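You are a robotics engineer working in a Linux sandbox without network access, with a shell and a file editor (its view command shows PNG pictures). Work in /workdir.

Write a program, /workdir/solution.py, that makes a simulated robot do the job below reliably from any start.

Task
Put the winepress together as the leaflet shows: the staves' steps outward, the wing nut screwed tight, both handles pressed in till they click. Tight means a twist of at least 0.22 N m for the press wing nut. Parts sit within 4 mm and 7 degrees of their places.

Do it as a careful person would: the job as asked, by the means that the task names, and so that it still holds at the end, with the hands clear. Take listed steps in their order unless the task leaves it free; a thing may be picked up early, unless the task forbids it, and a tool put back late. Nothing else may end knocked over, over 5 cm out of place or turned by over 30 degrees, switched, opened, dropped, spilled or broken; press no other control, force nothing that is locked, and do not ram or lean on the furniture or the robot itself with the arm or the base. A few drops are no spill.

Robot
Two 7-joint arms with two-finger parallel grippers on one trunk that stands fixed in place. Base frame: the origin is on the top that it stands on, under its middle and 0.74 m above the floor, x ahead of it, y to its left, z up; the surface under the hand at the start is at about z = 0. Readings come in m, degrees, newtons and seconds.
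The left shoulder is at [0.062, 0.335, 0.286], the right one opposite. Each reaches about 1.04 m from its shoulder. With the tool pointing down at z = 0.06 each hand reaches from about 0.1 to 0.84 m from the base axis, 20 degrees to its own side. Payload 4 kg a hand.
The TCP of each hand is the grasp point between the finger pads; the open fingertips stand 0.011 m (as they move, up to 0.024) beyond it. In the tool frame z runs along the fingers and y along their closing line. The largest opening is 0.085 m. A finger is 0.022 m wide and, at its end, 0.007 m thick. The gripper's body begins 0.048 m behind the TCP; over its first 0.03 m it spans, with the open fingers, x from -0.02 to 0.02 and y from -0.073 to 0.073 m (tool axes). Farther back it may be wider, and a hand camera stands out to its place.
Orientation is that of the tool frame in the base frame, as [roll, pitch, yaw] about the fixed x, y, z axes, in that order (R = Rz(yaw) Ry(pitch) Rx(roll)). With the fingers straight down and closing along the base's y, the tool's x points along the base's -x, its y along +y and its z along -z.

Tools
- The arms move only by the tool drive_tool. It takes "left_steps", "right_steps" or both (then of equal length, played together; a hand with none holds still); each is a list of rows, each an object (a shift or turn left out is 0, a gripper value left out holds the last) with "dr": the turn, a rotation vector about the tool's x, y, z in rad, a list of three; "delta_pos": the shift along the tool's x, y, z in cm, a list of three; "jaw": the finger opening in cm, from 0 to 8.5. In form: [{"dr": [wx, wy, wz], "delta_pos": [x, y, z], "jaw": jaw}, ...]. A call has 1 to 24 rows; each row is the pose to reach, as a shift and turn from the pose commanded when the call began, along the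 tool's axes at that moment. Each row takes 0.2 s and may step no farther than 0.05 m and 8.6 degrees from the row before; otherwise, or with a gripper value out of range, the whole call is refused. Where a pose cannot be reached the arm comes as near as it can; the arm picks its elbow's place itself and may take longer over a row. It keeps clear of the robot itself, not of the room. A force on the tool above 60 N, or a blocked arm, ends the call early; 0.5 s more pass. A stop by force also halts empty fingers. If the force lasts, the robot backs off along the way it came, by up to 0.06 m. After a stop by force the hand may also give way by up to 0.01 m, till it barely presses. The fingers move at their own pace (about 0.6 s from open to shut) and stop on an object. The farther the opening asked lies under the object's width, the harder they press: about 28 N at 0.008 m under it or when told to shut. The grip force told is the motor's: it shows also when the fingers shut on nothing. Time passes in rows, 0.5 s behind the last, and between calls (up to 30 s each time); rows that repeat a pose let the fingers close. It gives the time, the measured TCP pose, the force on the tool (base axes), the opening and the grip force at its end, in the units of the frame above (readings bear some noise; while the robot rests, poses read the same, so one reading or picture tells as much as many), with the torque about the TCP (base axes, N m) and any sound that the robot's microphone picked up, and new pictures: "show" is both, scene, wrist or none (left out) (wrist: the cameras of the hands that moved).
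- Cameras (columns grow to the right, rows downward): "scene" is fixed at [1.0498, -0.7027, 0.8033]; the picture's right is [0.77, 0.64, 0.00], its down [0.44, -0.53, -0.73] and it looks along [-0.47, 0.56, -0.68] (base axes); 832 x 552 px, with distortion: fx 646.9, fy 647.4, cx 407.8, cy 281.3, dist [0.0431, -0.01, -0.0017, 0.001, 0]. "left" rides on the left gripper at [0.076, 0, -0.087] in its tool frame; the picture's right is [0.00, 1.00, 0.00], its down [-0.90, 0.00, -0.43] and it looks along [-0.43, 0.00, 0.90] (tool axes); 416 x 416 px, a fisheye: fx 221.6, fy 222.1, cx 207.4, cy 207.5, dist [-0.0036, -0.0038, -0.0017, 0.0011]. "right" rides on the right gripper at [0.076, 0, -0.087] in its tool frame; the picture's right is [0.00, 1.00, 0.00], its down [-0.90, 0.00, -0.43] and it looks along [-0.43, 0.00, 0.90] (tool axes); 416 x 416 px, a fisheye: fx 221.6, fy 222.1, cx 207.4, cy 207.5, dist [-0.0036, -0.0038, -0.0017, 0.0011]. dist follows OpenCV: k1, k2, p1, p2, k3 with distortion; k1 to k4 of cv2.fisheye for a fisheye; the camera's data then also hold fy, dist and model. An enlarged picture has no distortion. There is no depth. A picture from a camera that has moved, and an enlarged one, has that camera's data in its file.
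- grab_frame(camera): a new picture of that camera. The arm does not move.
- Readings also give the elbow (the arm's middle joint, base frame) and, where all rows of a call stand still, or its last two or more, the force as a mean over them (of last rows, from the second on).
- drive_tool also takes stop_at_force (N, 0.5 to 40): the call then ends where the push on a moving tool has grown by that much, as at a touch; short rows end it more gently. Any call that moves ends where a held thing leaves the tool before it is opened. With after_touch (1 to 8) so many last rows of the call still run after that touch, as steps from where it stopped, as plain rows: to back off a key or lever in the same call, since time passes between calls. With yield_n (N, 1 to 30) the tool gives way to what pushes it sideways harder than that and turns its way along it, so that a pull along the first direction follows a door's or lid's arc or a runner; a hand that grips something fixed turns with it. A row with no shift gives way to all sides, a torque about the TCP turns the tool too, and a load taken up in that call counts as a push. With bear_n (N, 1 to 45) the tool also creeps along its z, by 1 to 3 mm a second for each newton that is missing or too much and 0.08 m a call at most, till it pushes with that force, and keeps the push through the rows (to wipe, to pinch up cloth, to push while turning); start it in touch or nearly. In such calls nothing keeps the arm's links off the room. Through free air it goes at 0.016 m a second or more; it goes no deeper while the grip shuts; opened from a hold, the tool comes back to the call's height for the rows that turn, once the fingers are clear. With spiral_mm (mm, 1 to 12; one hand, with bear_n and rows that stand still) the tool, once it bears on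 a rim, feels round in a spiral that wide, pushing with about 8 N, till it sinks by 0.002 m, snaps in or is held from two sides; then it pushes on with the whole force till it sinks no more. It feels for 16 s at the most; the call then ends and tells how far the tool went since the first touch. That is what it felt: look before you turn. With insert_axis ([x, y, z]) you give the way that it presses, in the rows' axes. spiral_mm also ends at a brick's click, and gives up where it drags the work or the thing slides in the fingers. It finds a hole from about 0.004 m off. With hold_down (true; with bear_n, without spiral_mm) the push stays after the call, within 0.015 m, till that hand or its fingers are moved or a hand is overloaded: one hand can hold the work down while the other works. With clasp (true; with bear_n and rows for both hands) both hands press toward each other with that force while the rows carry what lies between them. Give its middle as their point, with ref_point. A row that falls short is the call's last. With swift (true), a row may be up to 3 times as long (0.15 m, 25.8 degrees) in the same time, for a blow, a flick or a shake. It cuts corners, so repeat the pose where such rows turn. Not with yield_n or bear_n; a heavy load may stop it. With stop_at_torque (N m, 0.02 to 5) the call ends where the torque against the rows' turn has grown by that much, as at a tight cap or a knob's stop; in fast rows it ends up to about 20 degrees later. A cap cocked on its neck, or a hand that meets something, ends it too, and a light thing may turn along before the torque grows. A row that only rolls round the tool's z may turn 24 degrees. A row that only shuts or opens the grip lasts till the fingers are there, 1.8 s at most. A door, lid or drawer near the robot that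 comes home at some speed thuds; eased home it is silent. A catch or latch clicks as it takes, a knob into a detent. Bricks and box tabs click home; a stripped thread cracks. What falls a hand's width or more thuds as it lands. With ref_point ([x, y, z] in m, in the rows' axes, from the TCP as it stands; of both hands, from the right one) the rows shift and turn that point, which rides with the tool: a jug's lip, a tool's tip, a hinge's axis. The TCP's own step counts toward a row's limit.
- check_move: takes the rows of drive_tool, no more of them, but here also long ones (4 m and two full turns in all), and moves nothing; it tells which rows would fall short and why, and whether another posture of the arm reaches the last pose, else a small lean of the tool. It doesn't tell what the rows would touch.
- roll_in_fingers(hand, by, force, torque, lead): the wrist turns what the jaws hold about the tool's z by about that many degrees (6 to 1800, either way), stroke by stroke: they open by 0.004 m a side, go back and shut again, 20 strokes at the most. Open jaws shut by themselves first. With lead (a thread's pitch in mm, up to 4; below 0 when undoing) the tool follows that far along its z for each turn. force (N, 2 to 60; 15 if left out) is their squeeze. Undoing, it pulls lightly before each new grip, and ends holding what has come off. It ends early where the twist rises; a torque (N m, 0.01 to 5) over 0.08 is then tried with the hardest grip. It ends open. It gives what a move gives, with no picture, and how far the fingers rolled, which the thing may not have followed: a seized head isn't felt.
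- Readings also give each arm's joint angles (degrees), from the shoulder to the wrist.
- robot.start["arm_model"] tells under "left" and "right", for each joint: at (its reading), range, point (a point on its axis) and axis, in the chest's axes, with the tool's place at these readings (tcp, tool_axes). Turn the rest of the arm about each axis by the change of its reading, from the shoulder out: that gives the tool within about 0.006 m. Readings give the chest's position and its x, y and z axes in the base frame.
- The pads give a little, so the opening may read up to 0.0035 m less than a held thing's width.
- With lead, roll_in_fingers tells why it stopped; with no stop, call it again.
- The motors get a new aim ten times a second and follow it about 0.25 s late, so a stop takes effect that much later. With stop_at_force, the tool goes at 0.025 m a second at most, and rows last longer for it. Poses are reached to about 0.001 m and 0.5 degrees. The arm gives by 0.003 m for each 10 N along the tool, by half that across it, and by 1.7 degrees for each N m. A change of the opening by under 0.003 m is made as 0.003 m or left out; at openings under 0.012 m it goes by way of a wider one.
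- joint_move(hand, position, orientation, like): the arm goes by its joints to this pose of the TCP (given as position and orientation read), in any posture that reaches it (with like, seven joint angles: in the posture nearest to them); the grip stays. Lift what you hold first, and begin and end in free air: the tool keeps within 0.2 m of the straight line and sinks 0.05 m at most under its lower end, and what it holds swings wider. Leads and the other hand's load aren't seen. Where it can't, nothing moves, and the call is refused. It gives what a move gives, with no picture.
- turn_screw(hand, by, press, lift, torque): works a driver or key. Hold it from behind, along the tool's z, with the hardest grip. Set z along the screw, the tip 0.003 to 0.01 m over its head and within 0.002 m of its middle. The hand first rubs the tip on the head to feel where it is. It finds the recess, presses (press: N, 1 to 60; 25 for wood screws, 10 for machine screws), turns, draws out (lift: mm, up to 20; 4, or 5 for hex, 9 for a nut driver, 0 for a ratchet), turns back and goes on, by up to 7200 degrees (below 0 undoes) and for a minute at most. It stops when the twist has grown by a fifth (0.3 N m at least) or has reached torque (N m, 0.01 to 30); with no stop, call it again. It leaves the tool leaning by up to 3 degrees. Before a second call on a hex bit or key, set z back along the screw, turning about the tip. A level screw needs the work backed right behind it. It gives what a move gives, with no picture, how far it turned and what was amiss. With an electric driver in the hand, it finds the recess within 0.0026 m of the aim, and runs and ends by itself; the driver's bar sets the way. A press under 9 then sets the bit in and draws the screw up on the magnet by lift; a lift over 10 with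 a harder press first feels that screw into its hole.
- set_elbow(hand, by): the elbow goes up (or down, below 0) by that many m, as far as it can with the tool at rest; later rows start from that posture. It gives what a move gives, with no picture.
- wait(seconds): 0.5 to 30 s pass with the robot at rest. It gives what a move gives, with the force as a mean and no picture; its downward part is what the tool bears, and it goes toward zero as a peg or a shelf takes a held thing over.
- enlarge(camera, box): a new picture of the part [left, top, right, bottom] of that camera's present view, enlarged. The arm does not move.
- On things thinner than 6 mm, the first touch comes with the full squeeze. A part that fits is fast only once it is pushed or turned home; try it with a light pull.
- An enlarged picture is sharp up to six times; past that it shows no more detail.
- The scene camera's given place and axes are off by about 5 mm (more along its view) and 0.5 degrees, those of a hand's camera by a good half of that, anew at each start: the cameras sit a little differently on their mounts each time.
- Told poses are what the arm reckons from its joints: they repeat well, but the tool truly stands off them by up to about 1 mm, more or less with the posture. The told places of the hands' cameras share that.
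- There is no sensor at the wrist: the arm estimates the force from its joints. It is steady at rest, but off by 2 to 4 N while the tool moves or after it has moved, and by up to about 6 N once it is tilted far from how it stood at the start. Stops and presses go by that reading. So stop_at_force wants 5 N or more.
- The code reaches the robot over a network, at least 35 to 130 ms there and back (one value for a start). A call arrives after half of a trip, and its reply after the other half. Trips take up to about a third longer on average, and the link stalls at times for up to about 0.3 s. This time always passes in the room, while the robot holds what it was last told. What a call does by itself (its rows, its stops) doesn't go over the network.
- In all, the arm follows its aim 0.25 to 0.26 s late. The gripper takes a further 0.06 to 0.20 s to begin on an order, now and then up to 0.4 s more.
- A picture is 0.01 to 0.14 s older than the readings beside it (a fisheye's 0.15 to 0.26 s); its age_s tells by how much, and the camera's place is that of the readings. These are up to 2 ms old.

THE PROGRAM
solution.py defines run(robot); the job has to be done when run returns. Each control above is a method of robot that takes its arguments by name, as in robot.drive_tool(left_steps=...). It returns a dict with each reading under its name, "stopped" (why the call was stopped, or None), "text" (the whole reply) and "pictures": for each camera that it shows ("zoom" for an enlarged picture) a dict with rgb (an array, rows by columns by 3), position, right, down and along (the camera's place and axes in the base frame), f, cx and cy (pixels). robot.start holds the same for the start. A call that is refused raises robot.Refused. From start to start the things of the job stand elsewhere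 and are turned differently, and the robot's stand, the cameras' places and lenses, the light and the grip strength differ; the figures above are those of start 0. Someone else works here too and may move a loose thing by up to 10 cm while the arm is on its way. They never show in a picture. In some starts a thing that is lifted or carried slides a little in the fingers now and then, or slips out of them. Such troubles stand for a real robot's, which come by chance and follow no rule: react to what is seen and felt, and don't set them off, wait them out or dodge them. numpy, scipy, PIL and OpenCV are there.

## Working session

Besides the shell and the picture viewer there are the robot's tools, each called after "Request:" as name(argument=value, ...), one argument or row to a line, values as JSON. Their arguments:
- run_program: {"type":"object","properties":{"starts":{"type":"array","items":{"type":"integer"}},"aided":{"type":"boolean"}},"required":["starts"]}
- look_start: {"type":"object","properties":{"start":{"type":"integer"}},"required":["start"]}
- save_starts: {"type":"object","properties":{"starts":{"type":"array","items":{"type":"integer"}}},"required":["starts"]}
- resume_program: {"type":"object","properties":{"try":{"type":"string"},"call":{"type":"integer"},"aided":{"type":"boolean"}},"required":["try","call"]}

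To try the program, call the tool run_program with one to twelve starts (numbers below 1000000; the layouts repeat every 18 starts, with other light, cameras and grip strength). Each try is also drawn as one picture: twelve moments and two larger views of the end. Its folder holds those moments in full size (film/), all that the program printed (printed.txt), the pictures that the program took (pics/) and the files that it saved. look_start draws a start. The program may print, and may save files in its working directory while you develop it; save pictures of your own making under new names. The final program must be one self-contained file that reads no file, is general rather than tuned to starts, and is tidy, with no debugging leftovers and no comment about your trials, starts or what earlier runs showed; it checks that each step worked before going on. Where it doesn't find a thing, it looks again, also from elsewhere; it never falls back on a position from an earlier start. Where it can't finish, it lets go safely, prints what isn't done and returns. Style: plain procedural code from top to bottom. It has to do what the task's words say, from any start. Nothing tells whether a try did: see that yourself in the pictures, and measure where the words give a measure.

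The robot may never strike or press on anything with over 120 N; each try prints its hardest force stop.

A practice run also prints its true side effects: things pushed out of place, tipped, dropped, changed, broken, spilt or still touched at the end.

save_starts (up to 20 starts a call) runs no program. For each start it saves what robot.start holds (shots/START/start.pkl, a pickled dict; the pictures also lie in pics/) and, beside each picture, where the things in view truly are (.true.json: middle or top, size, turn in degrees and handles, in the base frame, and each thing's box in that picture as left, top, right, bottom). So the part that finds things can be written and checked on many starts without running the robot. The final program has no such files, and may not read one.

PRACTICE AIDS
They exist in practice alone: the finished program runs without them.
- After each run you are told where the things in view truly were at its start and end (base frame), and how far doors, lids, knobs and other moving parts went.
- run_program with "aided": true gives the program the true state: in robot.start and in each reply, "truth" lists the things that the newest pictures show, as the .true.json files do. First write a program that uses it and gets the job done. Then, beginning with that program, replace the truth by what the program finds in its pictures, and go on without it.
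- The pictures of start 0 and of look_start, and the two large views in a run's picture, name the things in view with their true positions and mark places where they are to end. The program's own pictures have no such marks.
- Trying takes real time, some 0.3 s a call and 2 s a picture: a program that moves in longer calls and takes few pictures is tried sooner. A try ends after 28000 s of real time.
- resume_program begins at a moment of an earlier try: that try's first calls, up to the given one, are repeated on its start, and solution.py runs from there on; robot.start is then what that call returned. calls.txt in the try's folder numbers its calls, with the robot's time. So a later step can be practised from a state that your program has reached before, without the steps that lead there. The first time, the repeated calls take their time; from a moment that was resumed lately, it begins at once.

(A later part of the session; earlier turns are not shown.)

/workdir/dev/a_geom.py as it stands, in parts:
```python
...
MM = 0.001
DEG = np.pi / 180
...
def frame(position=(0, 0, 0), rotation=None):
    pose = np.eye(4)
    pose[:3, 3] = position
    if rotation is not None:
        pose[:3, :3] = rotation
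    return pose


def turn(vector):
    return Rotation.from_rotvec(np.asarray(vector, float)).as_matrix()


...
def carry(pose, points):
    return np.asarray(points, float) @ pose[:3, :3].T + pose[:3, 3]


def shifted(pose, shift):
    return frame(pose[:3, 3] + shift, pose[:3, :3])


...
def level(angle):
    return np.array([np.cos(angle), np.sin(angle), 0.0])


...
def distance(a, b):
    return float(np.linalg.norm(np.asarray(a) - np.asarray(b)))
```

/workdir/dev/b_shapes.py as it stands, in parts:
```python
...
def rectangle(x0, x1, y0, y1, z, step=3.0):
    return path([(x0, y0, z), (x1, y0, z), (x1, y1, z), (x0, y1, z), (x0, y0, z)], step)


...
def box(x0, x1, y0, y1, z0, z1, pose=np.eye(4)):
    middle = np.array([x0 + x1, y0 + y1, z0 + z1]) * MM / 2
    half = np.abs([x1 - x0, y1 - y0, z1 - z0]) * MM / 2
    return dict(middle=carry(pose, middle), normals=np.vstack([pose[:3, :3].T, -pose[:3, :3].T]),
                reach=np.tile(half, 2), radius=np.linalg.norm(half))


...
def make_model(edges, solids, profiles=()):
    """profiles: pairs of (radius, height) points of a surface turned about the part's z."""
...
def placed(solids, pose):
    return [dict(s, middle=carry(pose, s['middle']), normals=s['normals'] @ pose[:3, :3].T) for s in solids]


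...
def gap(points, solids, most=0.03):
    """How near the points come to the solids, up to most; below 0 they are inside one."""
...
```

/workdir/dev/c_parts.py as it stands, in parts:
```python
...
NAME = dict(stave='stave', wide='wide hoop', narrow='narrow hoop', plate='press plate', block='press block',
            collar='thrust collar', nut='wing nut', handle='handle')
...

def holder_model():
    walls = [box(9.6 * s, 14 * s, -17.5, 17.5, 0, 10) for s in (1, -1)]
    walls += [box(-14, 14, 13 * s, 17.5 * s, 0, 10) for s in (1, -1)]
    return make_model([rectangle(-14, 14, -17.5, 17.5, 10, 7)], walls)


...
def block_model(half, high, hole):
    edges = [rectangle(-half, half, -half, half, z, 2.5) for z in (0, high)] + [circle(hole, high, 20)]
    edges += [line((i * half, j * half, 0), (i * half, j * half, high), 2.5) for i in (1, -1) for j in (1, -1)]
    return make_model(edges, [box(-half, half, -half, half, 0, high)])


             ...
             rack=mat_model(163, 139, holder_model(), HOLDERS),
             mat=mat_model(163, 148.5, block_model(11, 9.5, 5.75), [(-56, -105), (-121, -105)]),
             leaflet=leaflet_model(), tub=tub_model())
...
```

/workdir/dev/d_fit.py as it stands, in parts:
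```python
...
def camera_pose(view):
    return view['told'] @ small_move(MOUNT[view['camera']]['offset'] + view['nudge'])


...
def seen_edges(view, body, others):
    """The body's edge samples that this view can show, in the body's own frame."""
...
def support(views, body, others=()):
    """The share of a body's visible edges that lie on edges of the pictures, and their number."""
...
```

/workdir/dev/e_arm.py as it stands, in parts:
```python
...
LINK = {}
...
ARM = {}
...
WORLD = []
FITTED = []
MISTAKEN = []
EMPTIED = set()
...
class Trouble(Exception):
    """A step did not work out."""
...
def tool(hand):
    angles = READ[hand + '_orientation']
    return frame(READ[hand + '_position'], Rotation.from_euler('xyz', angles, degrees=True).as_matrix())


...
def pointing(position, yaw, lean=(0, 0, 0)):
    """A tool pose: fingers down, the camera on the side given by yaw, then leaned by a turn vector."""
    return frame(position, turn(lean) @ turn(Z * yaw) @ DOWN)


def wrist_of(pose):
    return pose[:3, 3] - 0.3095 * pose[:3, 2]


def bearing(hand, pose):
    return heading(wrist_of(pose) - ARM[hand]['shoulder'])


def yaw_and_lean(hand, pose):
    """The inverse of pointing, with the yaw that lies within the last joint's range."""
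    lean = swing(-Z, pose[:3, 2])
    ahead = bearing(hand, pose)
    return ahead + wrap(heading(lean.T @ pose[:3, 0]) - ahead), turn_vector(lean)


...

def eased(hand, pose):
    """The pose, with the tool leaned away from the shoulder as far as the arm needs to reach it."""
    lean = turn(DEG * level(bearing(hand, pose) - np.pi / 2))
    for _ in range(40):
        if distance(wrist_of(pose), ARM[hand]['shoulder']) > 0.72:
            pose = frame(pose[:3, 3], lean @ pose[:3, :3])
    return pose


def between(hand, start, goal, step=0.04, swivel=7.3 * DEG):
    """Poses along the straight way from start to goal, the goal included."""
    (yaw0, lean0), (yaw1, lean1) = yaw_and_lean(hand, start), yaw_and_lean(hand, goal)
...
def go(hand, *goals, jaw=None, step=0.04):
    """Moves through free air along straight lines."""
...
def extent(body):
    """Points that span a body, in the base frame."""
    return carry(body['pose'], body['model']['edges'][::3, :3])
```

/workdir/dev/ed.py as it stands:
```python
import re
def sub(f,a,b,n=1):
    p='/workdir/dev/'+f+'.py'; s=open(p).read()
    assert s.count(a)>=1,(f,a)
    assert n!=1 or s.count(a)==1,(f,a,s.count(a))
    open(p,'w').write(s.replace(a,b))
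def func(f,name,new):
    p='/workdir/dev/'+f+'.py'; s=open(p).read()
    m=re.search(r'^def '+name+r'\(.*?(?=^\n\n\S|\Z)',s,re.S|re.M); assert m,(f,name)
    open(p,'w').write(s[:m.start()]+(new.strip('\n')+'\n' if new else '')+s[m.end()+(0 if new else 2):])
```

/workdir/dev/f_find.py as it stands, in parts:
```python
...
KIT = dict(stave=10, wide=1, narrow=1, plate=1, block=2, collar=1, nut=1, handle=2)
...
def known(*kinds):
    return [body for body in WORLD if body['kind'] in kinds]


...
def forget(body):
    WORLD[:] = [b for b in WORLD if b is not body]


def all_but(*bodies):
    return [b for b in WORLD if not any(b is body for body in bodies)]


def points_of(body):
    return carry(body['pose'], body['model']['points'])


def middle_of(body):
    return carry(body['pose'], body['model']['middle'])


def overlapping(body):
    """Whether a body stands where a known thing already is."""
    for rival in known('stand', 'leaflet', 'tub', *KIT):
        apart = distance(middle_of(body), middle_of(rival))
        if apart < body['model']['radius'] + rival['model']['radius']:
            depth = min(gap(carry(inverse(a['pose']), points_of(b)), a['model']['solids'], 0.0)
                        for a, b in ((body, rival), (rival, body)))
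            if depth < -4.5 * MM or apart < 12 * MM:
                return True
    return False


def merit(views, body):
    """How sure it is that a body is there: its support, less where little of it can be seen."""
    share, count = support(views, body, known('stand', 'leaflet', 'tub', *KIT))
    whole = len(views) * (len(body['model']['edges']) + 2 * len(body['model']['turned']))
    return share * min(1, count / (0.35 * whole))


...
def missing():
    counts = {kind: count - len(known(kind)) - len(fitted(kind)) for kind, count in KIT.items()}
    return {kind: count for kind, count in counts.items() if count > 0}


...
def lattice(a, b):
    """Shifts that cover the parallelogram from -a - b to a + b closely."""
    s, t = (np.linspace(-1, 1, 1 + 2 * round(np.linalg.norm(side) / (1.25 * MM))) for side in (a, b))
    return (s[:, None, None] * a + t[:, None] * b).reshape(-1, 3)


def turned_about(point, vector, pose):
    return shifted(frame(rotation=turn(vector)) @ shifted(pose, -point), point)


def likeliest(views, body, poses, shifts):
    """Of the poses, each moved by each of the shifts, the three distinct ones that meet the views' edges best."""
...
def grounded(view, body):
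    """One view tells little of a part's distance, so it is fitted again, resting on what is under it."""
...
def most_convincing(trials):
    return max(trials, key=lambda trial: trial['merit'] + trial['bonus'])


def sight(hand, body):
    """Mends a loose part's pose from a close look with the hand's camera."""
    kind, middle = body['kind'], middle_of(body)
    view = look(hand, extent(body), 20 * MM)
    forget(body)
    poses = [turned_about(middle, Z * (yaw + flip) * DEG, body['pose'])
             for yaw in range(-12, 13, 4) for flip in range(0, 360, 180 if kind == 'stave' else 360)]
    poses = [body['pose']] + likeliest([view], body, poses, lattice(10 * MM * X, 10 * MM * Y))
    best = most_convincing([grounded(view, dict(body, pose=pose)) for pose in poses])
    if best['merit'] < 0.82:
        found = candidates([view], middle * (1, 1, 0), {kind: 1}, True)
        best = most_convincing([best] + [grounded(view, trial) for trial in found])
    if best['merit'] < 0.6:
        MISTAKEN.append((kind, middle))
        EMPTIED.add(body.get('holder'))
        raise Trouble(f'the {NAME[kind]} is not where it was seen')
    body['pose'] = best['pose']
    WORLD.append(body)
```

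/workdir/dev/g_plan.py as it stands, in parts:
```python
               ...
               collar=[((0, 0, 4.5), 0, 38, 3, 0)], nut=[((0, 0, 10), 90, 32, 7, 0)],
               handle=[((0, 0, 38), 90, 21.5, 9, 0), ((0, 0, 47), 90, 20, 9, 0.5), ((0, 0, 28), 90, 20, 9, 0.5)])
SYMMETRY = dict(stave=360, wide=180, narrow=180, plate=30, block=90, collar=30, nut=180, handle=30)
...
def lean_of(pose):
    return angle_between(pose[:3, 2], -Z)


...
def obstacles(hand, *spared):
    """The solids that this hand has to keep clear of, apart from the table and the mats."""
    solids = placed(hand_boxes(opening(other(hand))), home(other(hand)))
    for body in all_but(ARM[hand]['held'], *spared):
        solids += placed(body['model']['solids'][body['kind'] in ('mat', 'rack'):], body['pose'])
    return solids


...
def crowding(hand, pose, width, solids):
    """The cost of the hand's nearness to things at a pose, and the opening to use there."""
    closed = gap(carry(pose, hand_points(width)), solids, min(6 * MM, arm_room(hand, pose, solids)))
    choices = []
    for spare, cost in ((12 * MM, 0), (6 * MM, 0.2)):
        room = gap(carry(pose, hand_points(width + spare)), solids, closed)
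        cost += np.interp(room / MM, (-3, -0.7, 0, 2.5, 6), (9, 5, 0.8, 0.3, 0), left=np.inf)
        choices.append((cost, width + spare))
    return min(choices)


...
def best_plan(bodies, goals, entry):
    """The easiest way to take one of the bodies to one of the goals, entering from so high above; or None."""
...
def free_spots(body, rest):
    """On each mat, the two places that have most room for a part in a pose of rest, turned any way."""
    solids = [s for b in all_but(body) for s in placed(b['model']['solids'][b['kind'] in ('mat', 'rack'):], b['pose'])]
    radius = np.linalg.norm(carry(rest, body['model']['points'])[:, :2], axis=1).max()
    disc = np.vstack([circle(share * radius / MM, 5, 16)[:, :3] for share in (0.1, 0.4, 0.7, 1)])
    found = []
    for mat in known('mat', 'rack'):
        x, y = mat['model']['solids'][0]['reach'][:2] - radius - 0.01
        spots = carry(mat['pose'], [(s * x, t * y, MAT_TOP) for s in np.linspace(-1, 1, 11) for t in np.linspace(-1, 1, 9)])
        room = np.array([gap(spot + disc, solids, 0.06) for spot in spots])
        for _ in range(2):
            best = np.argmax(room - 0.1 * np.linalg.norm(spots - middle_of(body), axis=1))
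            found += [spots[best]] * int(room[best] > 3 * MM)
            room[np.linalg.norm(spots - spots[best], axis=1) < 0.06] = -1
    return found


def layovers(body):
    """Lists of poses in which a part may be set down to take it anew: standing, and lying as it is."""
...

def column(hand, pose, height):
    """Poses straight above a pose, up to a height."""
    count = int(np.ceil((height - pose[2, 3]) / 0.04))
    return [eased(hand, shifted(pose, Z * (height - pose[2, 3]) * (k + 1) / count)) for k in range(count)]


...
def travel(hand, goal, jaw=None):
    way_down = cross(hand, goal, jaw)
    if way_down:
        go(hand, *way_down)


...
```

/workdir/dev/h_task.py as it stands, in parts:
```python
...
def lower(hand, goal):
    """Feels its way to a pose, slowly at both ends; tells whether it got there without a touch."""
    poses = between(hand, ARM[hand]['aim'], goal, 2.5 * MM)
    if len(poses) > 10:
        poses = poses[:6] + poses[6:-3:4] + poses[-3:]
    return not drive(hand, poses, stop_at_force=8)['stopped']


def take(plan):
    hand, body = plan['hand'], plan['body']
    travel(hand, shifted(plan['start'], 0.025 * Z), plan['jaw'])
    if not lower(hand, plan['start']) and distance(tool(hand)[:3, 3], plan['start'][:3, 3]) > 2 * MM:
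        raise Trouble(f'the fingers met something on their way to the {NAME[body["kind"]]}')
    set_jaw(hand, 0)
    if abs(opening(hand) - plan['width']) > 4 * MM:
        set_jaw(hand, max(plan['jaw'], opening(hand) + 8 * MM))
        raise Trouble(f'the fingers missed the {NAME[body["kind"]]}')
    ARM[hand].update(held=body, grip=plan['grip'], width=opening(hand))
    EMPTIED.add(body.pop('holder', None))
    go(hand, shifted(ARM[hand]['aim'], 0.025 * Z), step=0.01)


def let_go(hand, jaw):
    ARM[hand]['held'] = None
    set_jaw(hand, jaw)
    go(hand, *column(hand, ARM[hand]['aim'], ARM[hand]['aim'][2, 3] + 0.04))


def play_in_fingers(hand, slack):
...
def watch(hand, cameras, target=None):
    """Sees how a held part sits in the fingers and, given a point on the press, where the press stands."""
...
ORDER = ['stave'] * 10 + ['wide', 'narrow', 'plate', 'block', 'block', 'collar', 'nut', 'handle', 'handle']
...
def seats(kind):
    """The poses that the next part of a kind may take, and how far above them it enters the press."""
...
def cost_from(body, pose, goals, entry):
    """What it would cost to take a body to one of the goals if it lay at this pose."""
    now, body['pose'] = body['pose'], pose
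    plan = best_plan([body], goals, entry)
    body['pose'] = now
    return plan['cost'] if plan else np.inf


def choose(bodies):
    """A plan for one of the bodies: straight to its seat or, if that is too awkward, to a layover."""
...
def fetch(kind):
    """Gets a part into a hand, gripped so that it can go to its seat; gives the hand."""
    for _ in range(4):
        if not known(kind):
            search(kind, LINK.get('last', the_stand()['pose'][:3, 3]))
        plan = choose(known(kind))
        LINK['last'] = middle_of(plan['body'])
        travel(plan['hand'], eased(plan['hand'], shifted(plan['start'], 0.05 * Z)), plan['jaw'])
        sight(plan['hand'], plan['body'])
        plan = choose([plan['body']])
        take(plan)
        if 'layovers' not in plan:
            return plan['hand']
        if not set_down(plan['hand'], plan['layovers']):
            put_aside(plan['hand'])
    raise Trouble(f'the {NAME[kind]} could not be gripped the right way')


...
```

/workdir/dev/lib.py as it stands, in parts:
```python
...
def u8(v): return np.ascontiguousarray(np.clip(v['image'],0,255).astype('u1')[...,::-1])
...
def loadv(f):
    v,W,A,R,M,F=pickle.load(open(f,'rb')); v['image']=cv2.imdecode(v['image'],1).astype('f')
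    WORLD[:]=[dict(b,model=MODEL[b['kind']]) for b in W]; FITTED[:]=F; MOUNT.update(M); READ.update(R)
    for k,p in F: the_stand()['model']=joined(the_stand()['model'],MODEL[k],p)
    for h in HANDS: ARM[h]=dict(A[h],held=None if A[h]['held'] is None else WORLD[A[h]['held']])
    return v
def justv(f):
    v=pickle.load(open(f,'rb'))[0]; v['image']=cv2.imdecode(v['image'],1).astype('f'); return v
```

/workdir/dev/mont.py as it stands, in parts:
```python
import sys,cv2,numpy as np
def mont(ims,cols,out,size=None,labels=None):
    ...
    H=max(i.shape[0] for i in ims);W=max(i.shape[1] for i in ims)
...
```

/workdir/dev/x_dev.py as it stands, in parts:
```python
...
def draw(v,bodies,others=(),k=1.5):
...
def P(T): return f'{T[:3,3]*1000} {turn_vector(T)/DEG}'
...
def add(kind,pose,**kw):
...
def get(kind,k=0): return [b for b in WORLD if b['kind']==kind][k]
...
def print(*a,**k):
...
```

View /workdir/pics/m.png

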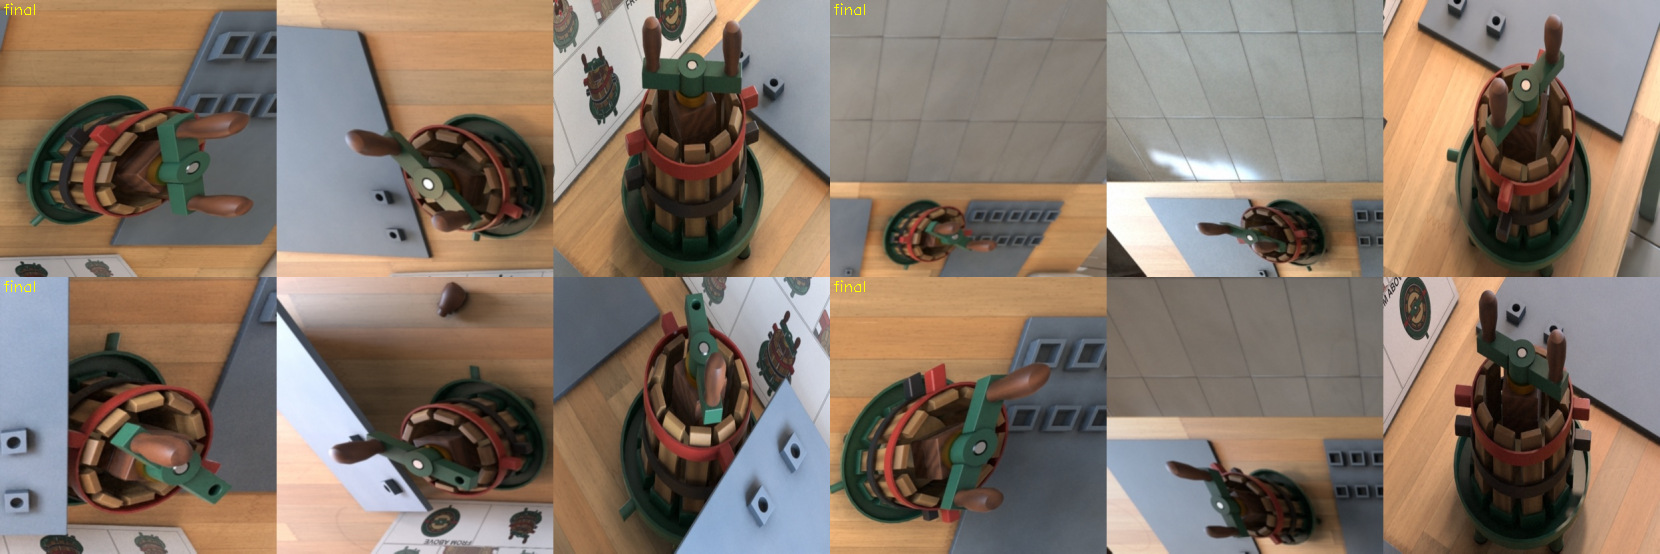

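```bash
cd /workdir/runs; sed -n '/^== 17/,$p' 024_start3/log.txt | cut -c1-260 | head -40; ls 024_start3/*_1[78]_*.jpg | head -30 | xargs -n1 basename | tr '\n' ' '; cat 024_start3/printed.txt | tail -5 | cut -c1-400
```

```text
== 17 handle [864s #576 2778r]
  sight [897s #579 2860r] [1.66 0.83 1.4 ] [ 0.19  1.66 -0.25] z 15.4 tilt 82 0.97
  take [897s #579 2873r] left [386.63 215.55  36.77] cost 3.8 crowd 0.3 lean 1,10 w 22 jaw 28 RELAY
  watch [924s #589 2934r] [ 0.46 -0.02  0.42] [ 0.04  2.36 -0.66] st [0. 0.] 0.0 handle=0.94/102
  sight [944s #599 2976r] [-1.52 -1.8   0.36] [-1.78  2.74  2.12] z 15.7 tilt 84 0.94
  take [944s #599 2976r] right [ 393.78 -187.18   35.51] cost 2.6 crowd 0.0 lean 39,45 w 22 jaw 34 
  watch [960s #608 3012r] [ 1.8   0.17 -2.19] [ 0.06 -0.38  0.14] st [-0.35  0.09] -0.1 handle=0.94/102 stand=0.89/2442
  watch [961s #612 3019r] [ 0.51 -0.72 -0.58] [ 0.   -0.08 -0.03] st [-0.79 -0.22] -0.0 handle=0.86/126 stand=0.87/2861
  push [965s #614 3037r] True [0.84 0.42 0.58] F [-3.   0.   5.8] o 0.0218 q [  64   29   -4  108   68   49 -119]
  seat [968s #618 3050r] True [1.51 0.6  1.63] [ 0.24 -0.26 -0.45] st [ 0.06 -0.43] handle=0.81/75 stand=0.90/1501
      [983s #629 3115r] press_handle r [456.   49.3 240. ] F [-4.3 -3.1 18.5] Tz 0.08 o 0.0 heard: snap
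  pressed [986s #631 3129r] {'snap', 'heard'}
== 18 handle [986s #631 3129r]
  sight [1002s #636 3174r] [-68.9  -30.44  13.34] [ 1.01 24.45  7.63] z 28.9 tilt 109 0.86
  take [1002s #636 3185r] left [405.51 171.45  32.12] cost 7.9 crowd 4.1 lean 57,52 w 22 jaw 34 
      [1039s #644 3277r] go l [400.   71.7 230.8] F [ 0.1  2.3 -0.6] Tz -0.02 o 0.0 stopped in row 8 (left hand): the held thing left the tool; 
Trying again: the handle slipped out of the fingers.
Trying again: the stand is not to be seen.
Trying again: the stand is not to be seen.
Trying again: the stand is not to be seen.
Trying again: the stand is not to be seen.
Trying again: the stand is not to be seen.
Trying again: the stand is not to be seen.
Trying again: the stand is not to be seen.
Stopped: the handle could not be fitted. Not done: handle.
END [1044s #752 3647r] 18 stand [432.8    6.77   0.  ] [ 0.    0.   87.52]
    stave r 54.9 z 36.7 tilt 0.3 yaw -35.9;    stave r 55.6 z 37.3 tilt 0.1 yaw -70.9;    stave r 55.2 z 36.7 tilt 0.2 yaw -0.2;    stave r 55.8 z 37.3 tilt 0.3 yaw -108.2;    stave r 55.7 z 37.0 tilt 0.3 yaw 34.8;    stave r 55.2 z 38.4 tilt 0.6 yaw -144.3;  
d122_17_sight.jpg d123_17_watch.jpg d124_17_watch.jpg d125_17_sight.jpg d126_17_watch.jpg d127_17_watch.jpg d128_17_watch.jpg d129_17_watch.jpg d130_17_watch.jpg d131_17_seat.jpg d132_17_seat.jpg d133_18_sight.jpg 
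```

View /workdir/runs/024_start3/film.png

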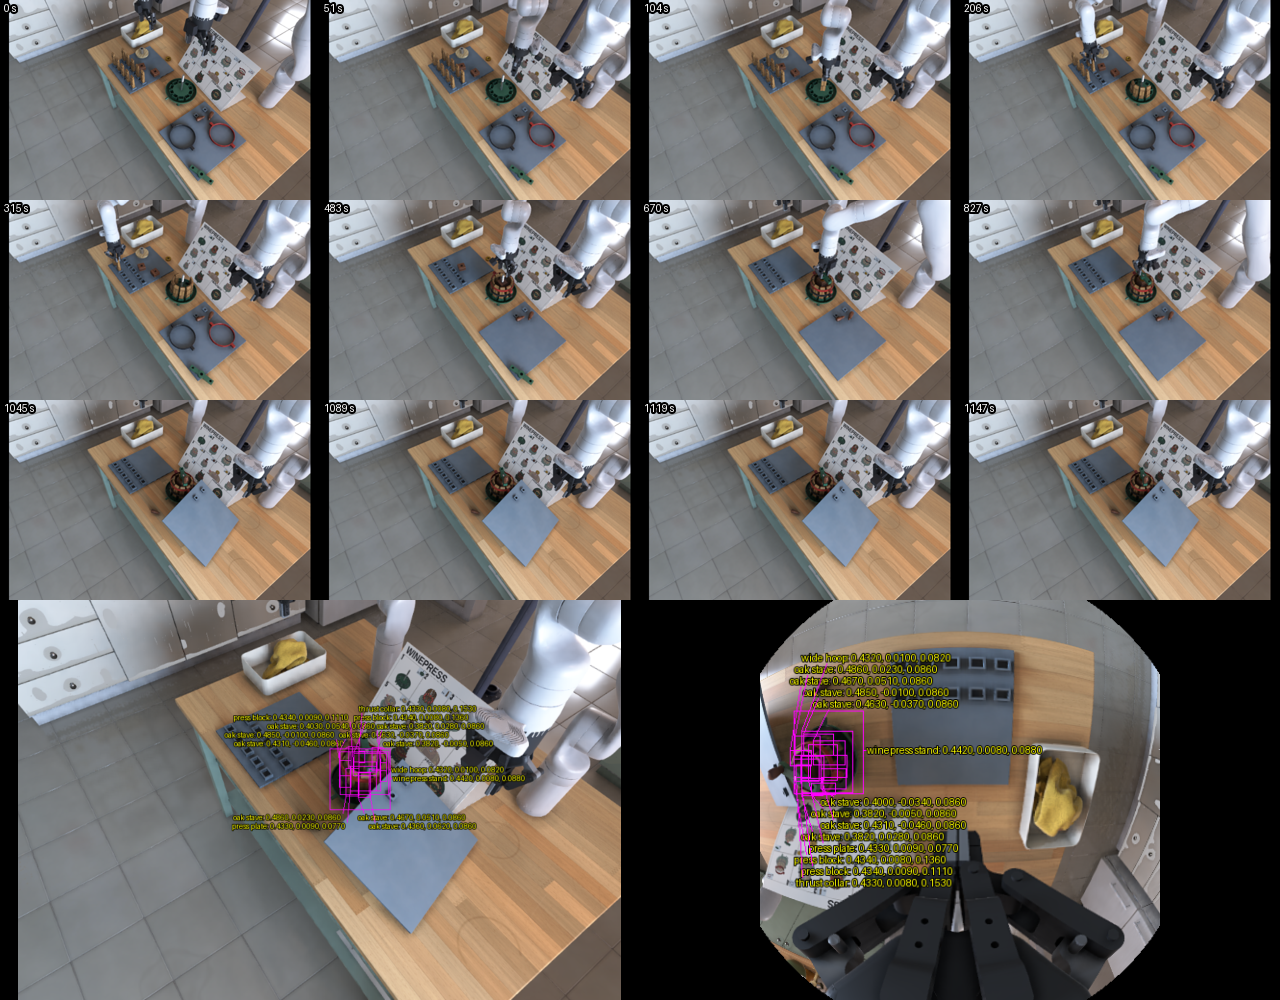

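```bash
cd /workdir/runs; grep world 024_start3/log.txt | head -1 | cut -c1-700; python3 - <<'EOF'
exec(open('/workdir/dev/lib.py').read())
import glob
d='/workdir/runs/024_start3/'
ims=[u8(justv(f)) for f in sorted(glob.glob(d+'v*_1[78]_sight*'))]
ims+= [cv2.imread(d+'d133_18_sight.jpg')]
mont(ims,4,'/workdir/pics/m.png',416)
EOF
```

```text
world [56s #47 221r] stand(433,7,-0;87,0|0.98) mat(512,279,0;1,0|0.80) rack(509,-306,0;-0,0|0.51) leaflet(311,17,-0;-4,0|0.73) tub(318,-580,0;0,0|0.91) plate(433,-408,9;-0,0|1.25) collar(314,-270,1;-0,1|1.25) nut(645,419,7;106,1|1.20) block(465,-209,10;-1,0|1.18) handle(425,203,16;-4,85|1.08) handle(419,231,14;-97,83|1.07) narrow(424,332,8;91,0|1.07) block(508,-297,8;73,2|1.04) wide(596,225,8;91,0|0.96) {}
```

View /workdir/pics/m.png

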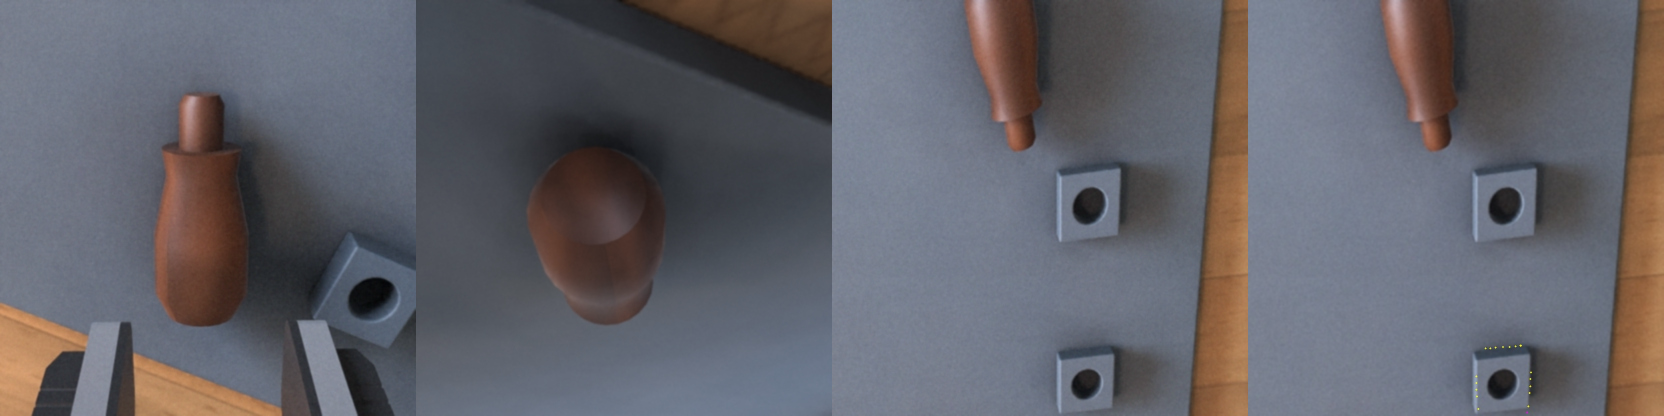

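```bash
cd /workdir; cat > /tmp/t.py <<'EOF'
exec(open('/workdir/dev/lib.py').read())
import glob
from collections import defaultdict
S=defaultdict(list)
for f in sorted(glob.glob('/workdir/runs/024_start*/v*_sight_*.pkl')):
    v=loadv(f); kind=ORDER[len(FITTED)]; h=v['camera']
    b=min(known(kind),key=lambda b:distance(middle_of(b),carry(camera_pose(v),Z*.2)))
    whole=len(b['model']['edges'])+2*len(b['model']['turned'])
    n=len(seen_edges(v,b,WORLD)); n0=len(seen_edges(dict(v,solids=[]),b,[]))
    S[kind].append((n/whole,n/max(n0,1)))
for k,a in S.items(): a=np.array(a); print(k,a.min(0),np.median(a,0))
v=loadv(glob.glob('/workdir/runs/024_start3/v*_18_sight*')[0])
b=known('handle')[0]; print(P(b['pose']),b['pose'][:3,2],middle_of(b)*1000, carry(known('mat')[0]['pose'],[(-.056,-.105,0),(-.121,-.105,0)])*1000)
goals,entry=seats('handle')
p=best_plan([b],goals,entry+.007); print(p['cost'],p['crowding'],p['hand'],lean_of(p['start'])/DEG)
for poses in layovers(b):
    print(len(poses),[round(cost_from(b,q,goals,entry+.007),1) for q in poses])
    p=best_plan([b],poses,.01); print(p['cost'],p['crowding'],p['hand'],lean_of(p['start'])/DEG)
EOF
python3 /tmp/t.py
```

```text
stave [0.31 0.51] [0.49 0.95]
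wide [0.2  0.27] [0.44 0.6 ]
narrow [0.29 0.39] [0.47 0.66]
plate [0.81 1.  ] [0.81 1.  ]
block [0.59 0.91] [0.64 0.97]
collar [0.8 1. ] [0.81 1.  ]
nut [0.61 0.91] [0.67 1.  ]
handle [0.46 0.93] [0.74 1.  ]
[425.31 203.02  15.54] [ 6.9  84.61 -6.9 ] [ 0.98 -0.15  0.09] [450.65 199.04  17.86] [[457.63 172.67   0.  ]
 [392.63 171.64   0.  ]]
9.521239019353377 6.333343702366883 left 39.827944215336686
36 [np.float64(2.6), np.float64(2.5), np.float64(2.6), np.float64(3.6), inf, np.float64(4.6), np.float64(2.9), np.float64(3.0), np.float64(2.6), np.float64(2.9), np.float64(2.7), np.float64(2.6), np.float64(3.4), inf, np.float64(4.4), np.float64(3.2), np.float64(2.6), np.float64(2.9), np.float64(2.7), np.float64(2.7), np.float64(4.0), np.float64(3.5), np.float64(4.2), np.float64(4.4), inf, np.float64(2.6), np.float64(2.8), np.float64(2.6), np.float64(2.6), np.float64(4.3), np.float64(3.3), np.float64(4.3), np.float64(4.4), inf, np.float64(2.6), np.float64(2.5)]
8.470554556966727 7.606572335043702 left 2.327944215336652
```

```bash
cd /workdir; ls runs/024_start3/film; ls runs/024_start3/v*_1[78]_* | head -22 | xargs -n1 basename | tr '\n' ' '; sed -n '575,640p' runs/024_start3/calls.txt | cut -c1-60 | awk '{printf "%s | ",$0}' | cut -c1-2500; ls runs/024_start3/pics | awk -F_ '$1>570 && $1<640' | grep png | tr '\n' ' '
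```

```text
00_0s.png
01_51s.png
02_104s.png
03_206s.png
04_315s.png
05_483s.png
06_670s.png
07_827s.png
08_1045s.png
09_1089s.png
10_1119s.png
11_1147s.png
v0579_17_sight_left.pkl v0588_17_watch_left.pkl v0589_17_watch_scene.pkl v0599_17_sight_right.pkl v0607_17_watch_scene.pkl v0608_17_watch_left.pkl v0610_17_watch_left.pkl v0611_17_watch_right.pkl v0612_17_watch_scene.pkl v0617_17_seen_seated_right.pkl v0618_17_seen_seated_scene.pkl v0636_18_sight_left.pkl v0648_18_find_press_left.pkl v0649_18_find_press_right.pkl v0650_18_find_press_scene.pkl v0651_18_find_press_left.pkl v0652_18_find_press_right.pkl v0653_18_find_press_scene.pkl v0654_18_find_press_left.pkl v0655_18_find_press_right.pkl v0656_18_find_press_scene.pkl v0657_18_find_press_left.pkl 575 863.7 s enlarge | 576 863.8 s enlarge | 577 895.0 s drive_tool | 578 896.6 s drive_tool | 579 896.7 s enlarge | 580 910.1 s drive_tool | 581 911.1 s drive_tool | 582 913.6 s drive_tool | 583 914.8 s drive_tool | 584 916.2 s drive_tool | 585 918.1 s drive_tool | 586 921.7 s drive_tool | 587 923.5 s drive_tool | 588 923.6 s enlarge | 589 923.6 s enlarge | 590 924.7 s drive_tool | 591 926.4 s drive_tool | 592 927.6 s drive_tool | 593 928.6 s drive_tool | 594 932.1 s drive_tool | 595 935.5 s drive_tool | 596 936.5 s drive_tool | 597 941.8 s drive_tool | 598 944.4 s drive_tool | 599 944.5 s enlarge | 600 946.3 s drive_tool | 601 947.3 s drive_tool | 602 949.9 s drive_tool | 603 951.0 s drive_tool | 604 952.4 s drive_tool | 605 954.2 s drive_tool | 606 959.6 s drive_tool | 607 959.7 s enlarge | 608 959.8 s enlarge | 609 961.3 s drive_tool | 610 961.3 s enlarge | 611 961.4 s enlarge | 612 961.5 s enlarge | 613 963.6 s drive_tool | 614 965.4 s drive_tool | 615 966.8 s drive_tool | 616 968.0 s drive_tool | 617 968.0 s enlarge | 618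 968.1 s enlarge | 619 969.4 s drive_tool | 620 972.8 s drive_tool | 621 973.8 s drive_tool | 622 974.9 s drive_tool | 623 976.1 s drive_tool | 624 977.3 s drive_tool | 625 978.7 s drive_tool | 626 979.8 s drive_tool | 627 981.0 s drive_tool | 628 982.2 s drive_tool | 629 983.3 s drive_tool | 630 984.5 s drive_tool | 631 985.9 s drive_tool | 632 996.9 s drive_tool | 633 999.7 s drive_tool | 634 1001.1 s drive_tool | 635 1001.9 s drive_tool | 636 1002.0 s enlarge | 637 1014.3 s drive_tool | 638 1015.1 s drive_tool | 639 1023.9 s drive_tool | 640 1032.7 s drive_tool | 
571_zoom.png 580_zoom.png 581_zoom.png 599_zoom.png 600_zoom.png 627_zoom.png 628_zoom.png 632_zoom.png 
```

```bash
cd /workdir; cat > /tmp/t.py <<'EOF'
exec(open('/workdir/dev/lib.py').read())
import glob
d='/workdir/runs/024_start3/'
a=cv2.imread(d+'film/07_827s.png'); print(a.shape); H,W=a.shape[:2]
ims=[a[int(H*.45):int(H*.75),int(W*.6):int(W*.85)]]
for n in ('v0579','v0608','v0610','v0612','v0618','v0636'):
    f=glob.glob(d+n+'*')[0]; v=loadv(f); hs=[b for b in known('handle')]
    ims.append(draw(v,[dict(b) for b in hs],[],1))
mont(ims,4,'/workdir/pics/m.png',416)
EOF
python3 /tmp/t.py
```

```text
(400, 640, 3)
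```

View /workdir/pics/m.png

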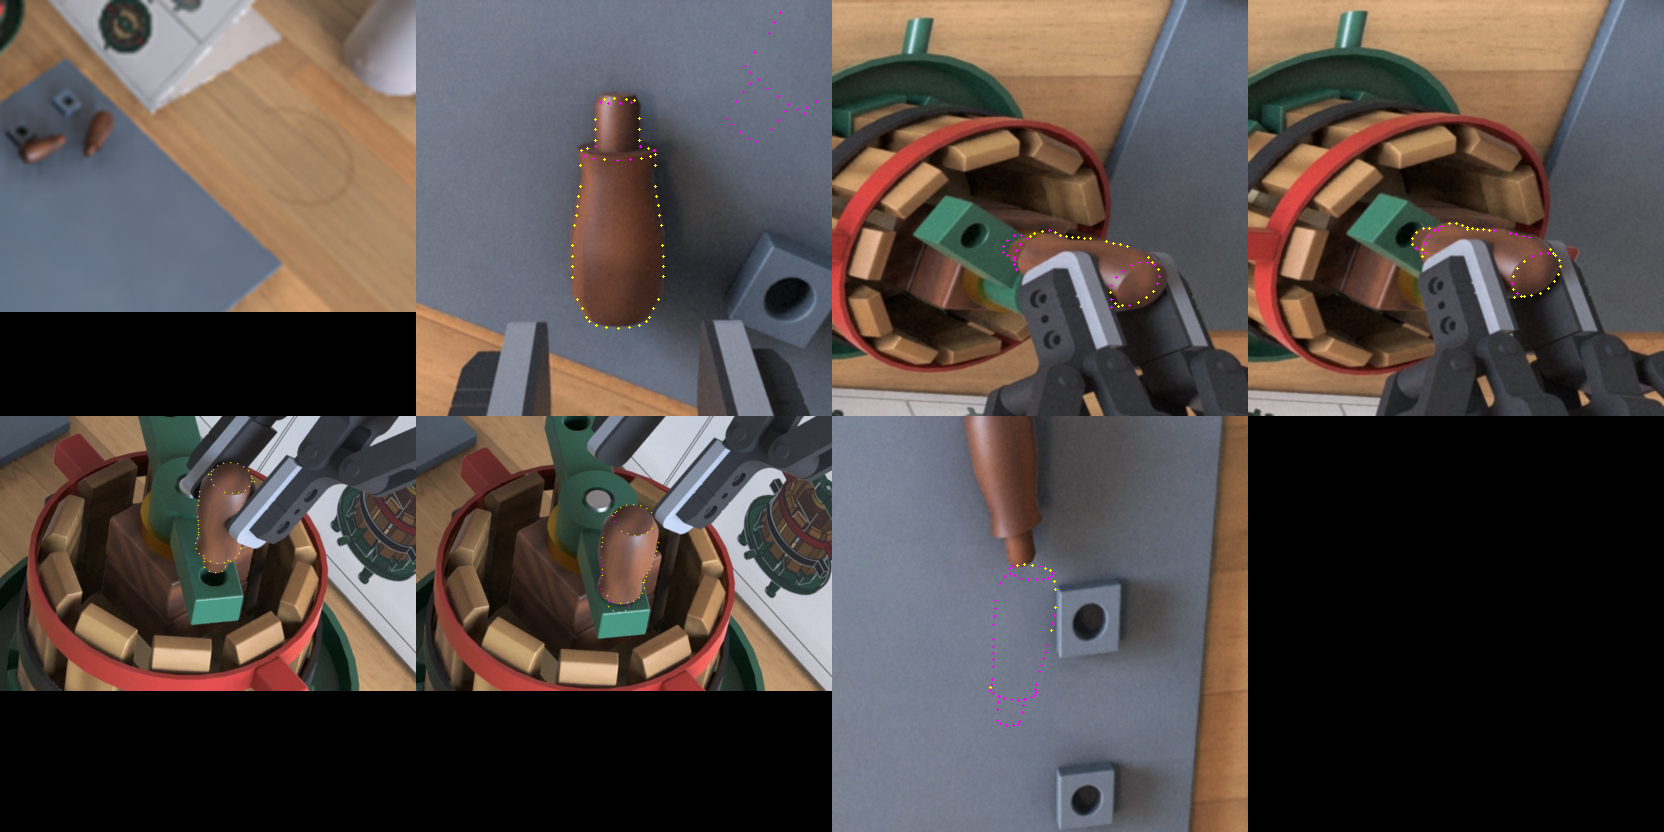

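```bash
cd /workdir; cat > /tmp/e.py <<'EOF'
exec(open('/workdir/dev/ed.py').read())
func('f_find','sight','''
def sight(hand, body):
    """Mends a loose part's pose from a close look with the hand's camera."""
    kind, middle = body['kind'], middle_of(body)
    view = look(hand, extent(body), 20 * MM)
    poses = [turned_about(middle, Z * (yaw + flip) * DEG, body['pose'])
             for yaw in range(-12, 13, 4) for flip in range(0, 360, 180 if kind in ('stave', 'handle') else 360)]
    poses = [body['pose']] + likeliest([view], body, poses, lattice(10 * MM * X, 10 * MM * Y))
    least = 0.62 if doubts(body) else 0.78
    forget(body)
    best = most_convincing([grounded(view, dict(body, pose=pose)) for pose in poses])
    if best['merit'] < least:
        MISTAKEN.append((kind, middle))
        if best['merit'] < 0.62:
            EMPTIED.add(body.get('holder'))
        raise Trouble(f'the {NAME[kind]} is not where it was seen')
    body['pose'] = best['pose']
    WORLD.append(body)
''')
func('f_find','admit','''
def doubts(body):
    """How often a close look has failed to show such a part at this place."""
    return sum(kind == body['kind'] and distance(place, middle_of(body)) < 0.02 for kind, place in MISTAKEN)


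def admit(found, least):
    """Adds the most convincing candidates to the known things, as far as such parts are missing."""
    found = [body for body in found if body['support'] > 0.45]
    for body in found:
        body['merit'] = merit(body['views'], body) + body['score'] - 0.3 * max(0, doubts(body) - 1)
    for body in sorted(found, key=lambda b: -b['merit']):
        if body['merit'] > least and body['kind'] in missing() and not overlapping(body):
            WORLD.append(body)
''')
func('f_find','overlapping','''
def raised_solids(body):
    """A body's solids in the base frame; of a mat, only what stands on it."""
    return placed(body['model']['solids'][body['kind'] in ('mat', 'rack'):], body['pose'])


def overlapping(body):
    """Whether a body stands where a known thing already is."""
    for rival in WORLD:
        apart = distance(middle_of(body), middle_of(rival))
        if apart < body['model']['radius'] + rival['model']['radius']:
            depth = min(gap(points_of(a), raised_solids(b), 0.0) for a, b in ((body, rival), (rival, body)))
            if depth < -4 * MM or (apart < 12 * MM and rival['kind'] in KIT):
                return True
    return False
''')
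sub('f_find',"support(views, body, known('stand', 'leaflet', 'tub', *KIT))","support(views, body, WORLD)") if 0 else None
sub('g_plan',"solids += placed(body['model']['solids'][body['kind'] in ('mat', 'rack'):], body['pose'])","solids += raised_solids(body)")
sub('g_plan',"[s for b in all_but(body) for s in placed(b['model']['solids'][b['kind'] in ('mat', 'rack'):], b['pose'])]","[solid for rival in all_but(body) for solid in raised_solids(rival)]")
sub('g_plan',"""((0, 0, 47), 90, 20, 9, 0.5), ((0, 0, 28), 90, 20, 9, 0.5)])""","""((0, 0, 47), 90, 20, 9, 0.5), ((0, 0, 28), 90, 20, 9, 0.5),
                       ((0, 0, 10), 90, 17.8, 7, 1)])""")
sub('g_plan',"(-3, -0.7, 0, 2.5, 6), (9, 5, 0.8, 0.3, 0)","(-7, -3, -0.7, 0, 2.5, 6), (20, 9, 5, 0.8, 0.3, 0)")
sub('c_parts','''def holder_model():
    walls = [box(9.6 * s, 14 * s, -17.5, 17.5, 0, 10) for s in (1, -1)]
    walls += [box(-14, 14, 13 * s, 17.5 * s, 0, 10) for s in (1, -1)]
    return make_model([rectangle(-14, 14, -17.5, 17.5, 10, 7)], walls)
''','''def walls(x0, x1, y0, y1, high):
    return ([box(x0 * s, x1 * s, -y1, y1, 0, high) for s in (1, -1)]
            + [box(-x1, x1, y0 * s, y1 * s, 0, high) for s in (1, -1)])


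def holder_model():
    return make_model([rectangle(-14, 14, -17.5, 17.5, 10, 7)], walls(9.6, 14, 13, 17.5, 10))


def cup_model():
    return dict(block_model(11, 9.5, 5.75), solids=walls(5, 11, 5, 11, 9.5))
''')
sub('c_parts',"block_model(11, 9.5, 5.75), [(-56","cup_model(), [(-56")
sub('h_task','''    go(hand, shifted(ARM[hand]['aim'], 0.025 * Z), step=0.01)
''','''    go(hand, shifted(ARM[hand]['aim'], 0.025 * Z), step=0.01)
    try:
        watch(hand, (hand, 'scene'))
    except Trouble:
        lower(hand, plan['start'])
        let_go(hand, plan['jaw'])
        MISTAKEN.append((body['kind'], middle_of(body)))
        raise
''')
sub('h_task','''        LINK['last'] = middle_of(plan['body'])
        travel(plan['hand'], eased(plan['hand'], shifted(plan['start'], 0.05 * Z)), plan['jaw'])
        sight(plan['hand'], plan['body'])
        plan = choose([plan['body']])
''','''        hand, body = plan['hand'], plan['body']
        LINK['last'] = middle_of(body)
        lookout = pointing(carry(plan['start'], 0.02 * Z) + 0.07 * Z, yaw_and_lean(hand, plan['start'])[0])
        travel(hand, eased(hand, lookout), plan['jaw'])
        sight(hand, body)
        plan = choose([body])
''')
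EOF
python3 /tmp/e.py; cat > /tmp/t.py <<'EOF'
exec(open('/workdir/dev/lib.py').read())
import glob
from collections import defaultdict
S=defaultdict(list)
for f in sorted(glob.glob('/workdir/runs/024_start*/v*_sight_*.pkl')):
    v=loadv(f); kind=ORDER[len(FITTED)]; h=v['camera']
    if kind=='stave' and len(FITTED)%3: continue
    b=min(known(kind),key=lambda b:distance(middle_of(b),carry(tool(h),Z*.08)))
    look=lambda *a:v
    try: sight(h,b); S[kind].append(round(merit([v],b),2))
    except Trouble as t: S[kind].append('X')
for k,a in S.items(): print(k,*a)
v=loadv(glob.glob('/workdir/runs/024_start3/v*_18_sight*')[0])
p=choose(known('handle')); print(p['cost'],p['crowding'],p['hand'],lean_of(p['start'])/DEG,p['width'],'layovers' in p)
EOF
python3 /tmp/t.py
```

```text
stave 0.92 0.94 0.93 0.97 0.95 0.96 0.92 0.96 0.96 0.87 0.95 0.92 0.95 0.98 0.89 0.93
wide 0.9 0.79 0.84 X
narrow 0.87 0.84 0.89 0.93
plate 0.97 0.96 0.96 0.95
block 0.99 1.0 1.0 0.98 0.99 0.99 0.99 0.99
collar 0.97 1.0 0.98 0.98
nut 0.91 0.93 0.93 0.94
handle 0.89 0.96 0.93 0.93 0.98 0.94 X 0.96 0.98 0.94
4.791105264112901 0.25213996513147724 left 2.327944215336652 0.0178 True
```

```bash
cd /workdir/runs; python3 ../dev/mont.py 4 400 024_start{0,2,3,4}/*_10_sight.jpg 024_start{0,2,3,4}/*_11_sight.jpg
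```

```text
(no output)
```

View /workdir/pics/m.png

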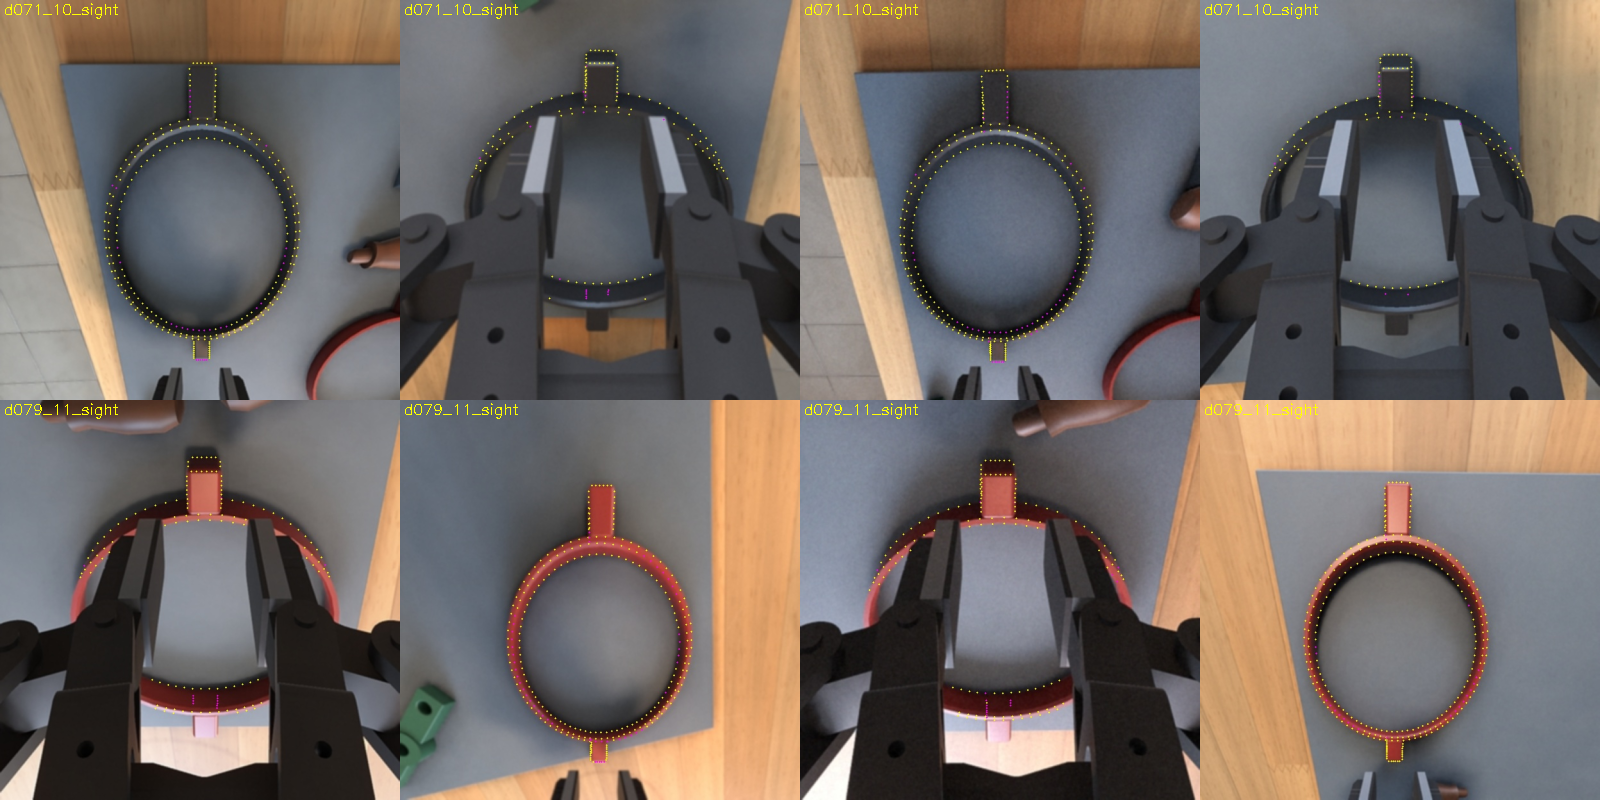

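```bash
cd /workdir; cat > /tmp/e.py <<'EOF'
exec(open('/workdir/dev/ed.py').read())
func('e_arm','eased','''
def eased(hand, pose):
    """The pose, with the tool leaned away from the shoulder or toward it as far as the arm needs to reach it."""
    axis = DEG * level(bearing(hand, pose) - np.pi / 2)
    for _ in range(40):
        stretch = distance(wrist_of(pose), ARM[hand]['shoulder'])
        if 0.255 < stretch < 0.72:
            break
        pose = frame(pose[:3, 3], turn(axis * np.sign(stretch - 0.5)) @ pose[:3, :3])
    return pose
''')
sub('h_task','''        lookout = pointing(carry(plan['start'], 0.02 * Z) + 0.07 * Z, yaw_and_lean(hand, plan['start'])[0])
        travel(hand, eased(hand, lookout), plan['jaw'])
''','''        travel(hand, lookout(hand, body, yaw_and_lean(hand, plan['start'])[0]), plan['jaw'])
''')
sub('g_plan','''def column(hand''','''def lookout(hand, body, yaw):
    """A tool pose from which the hand's camera sees the whole of a part, in front of the fingers."""
    points = points_of(body) - middle_of(body)
    place = middle_of(body) + (points @ level(yaw)).min() * level(yaw) + (points[:, 2].max() + 0.06) * Z
    return eased(hand, pointing(place, yaw))


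def column(hand''')
EOF
python3 /tmp/e.py; dev/mk; cat > dev/sm <<'EOF'
#!/bin/bash
cd /workdir/runs
for d in $1_start*; do echo "#### $d $(grep -c 'push_in' $d/log.txt) spirals; sight min $(grep '^  sight' $d/log.txt | awk '{print $NF}' | sort -n | head -1); $(grep -o 'tighten True.*' $d/log.txt)"; grep -E "^== |Trying|Stopped|^END|Traceback|Error|could not|RELAY" $d/log.txt | grep -v "^== " -B1 | grep -v '^--' | cut -c1-150; done
EOF
chmod +x dev/sm
```

```text
1987 lines
```

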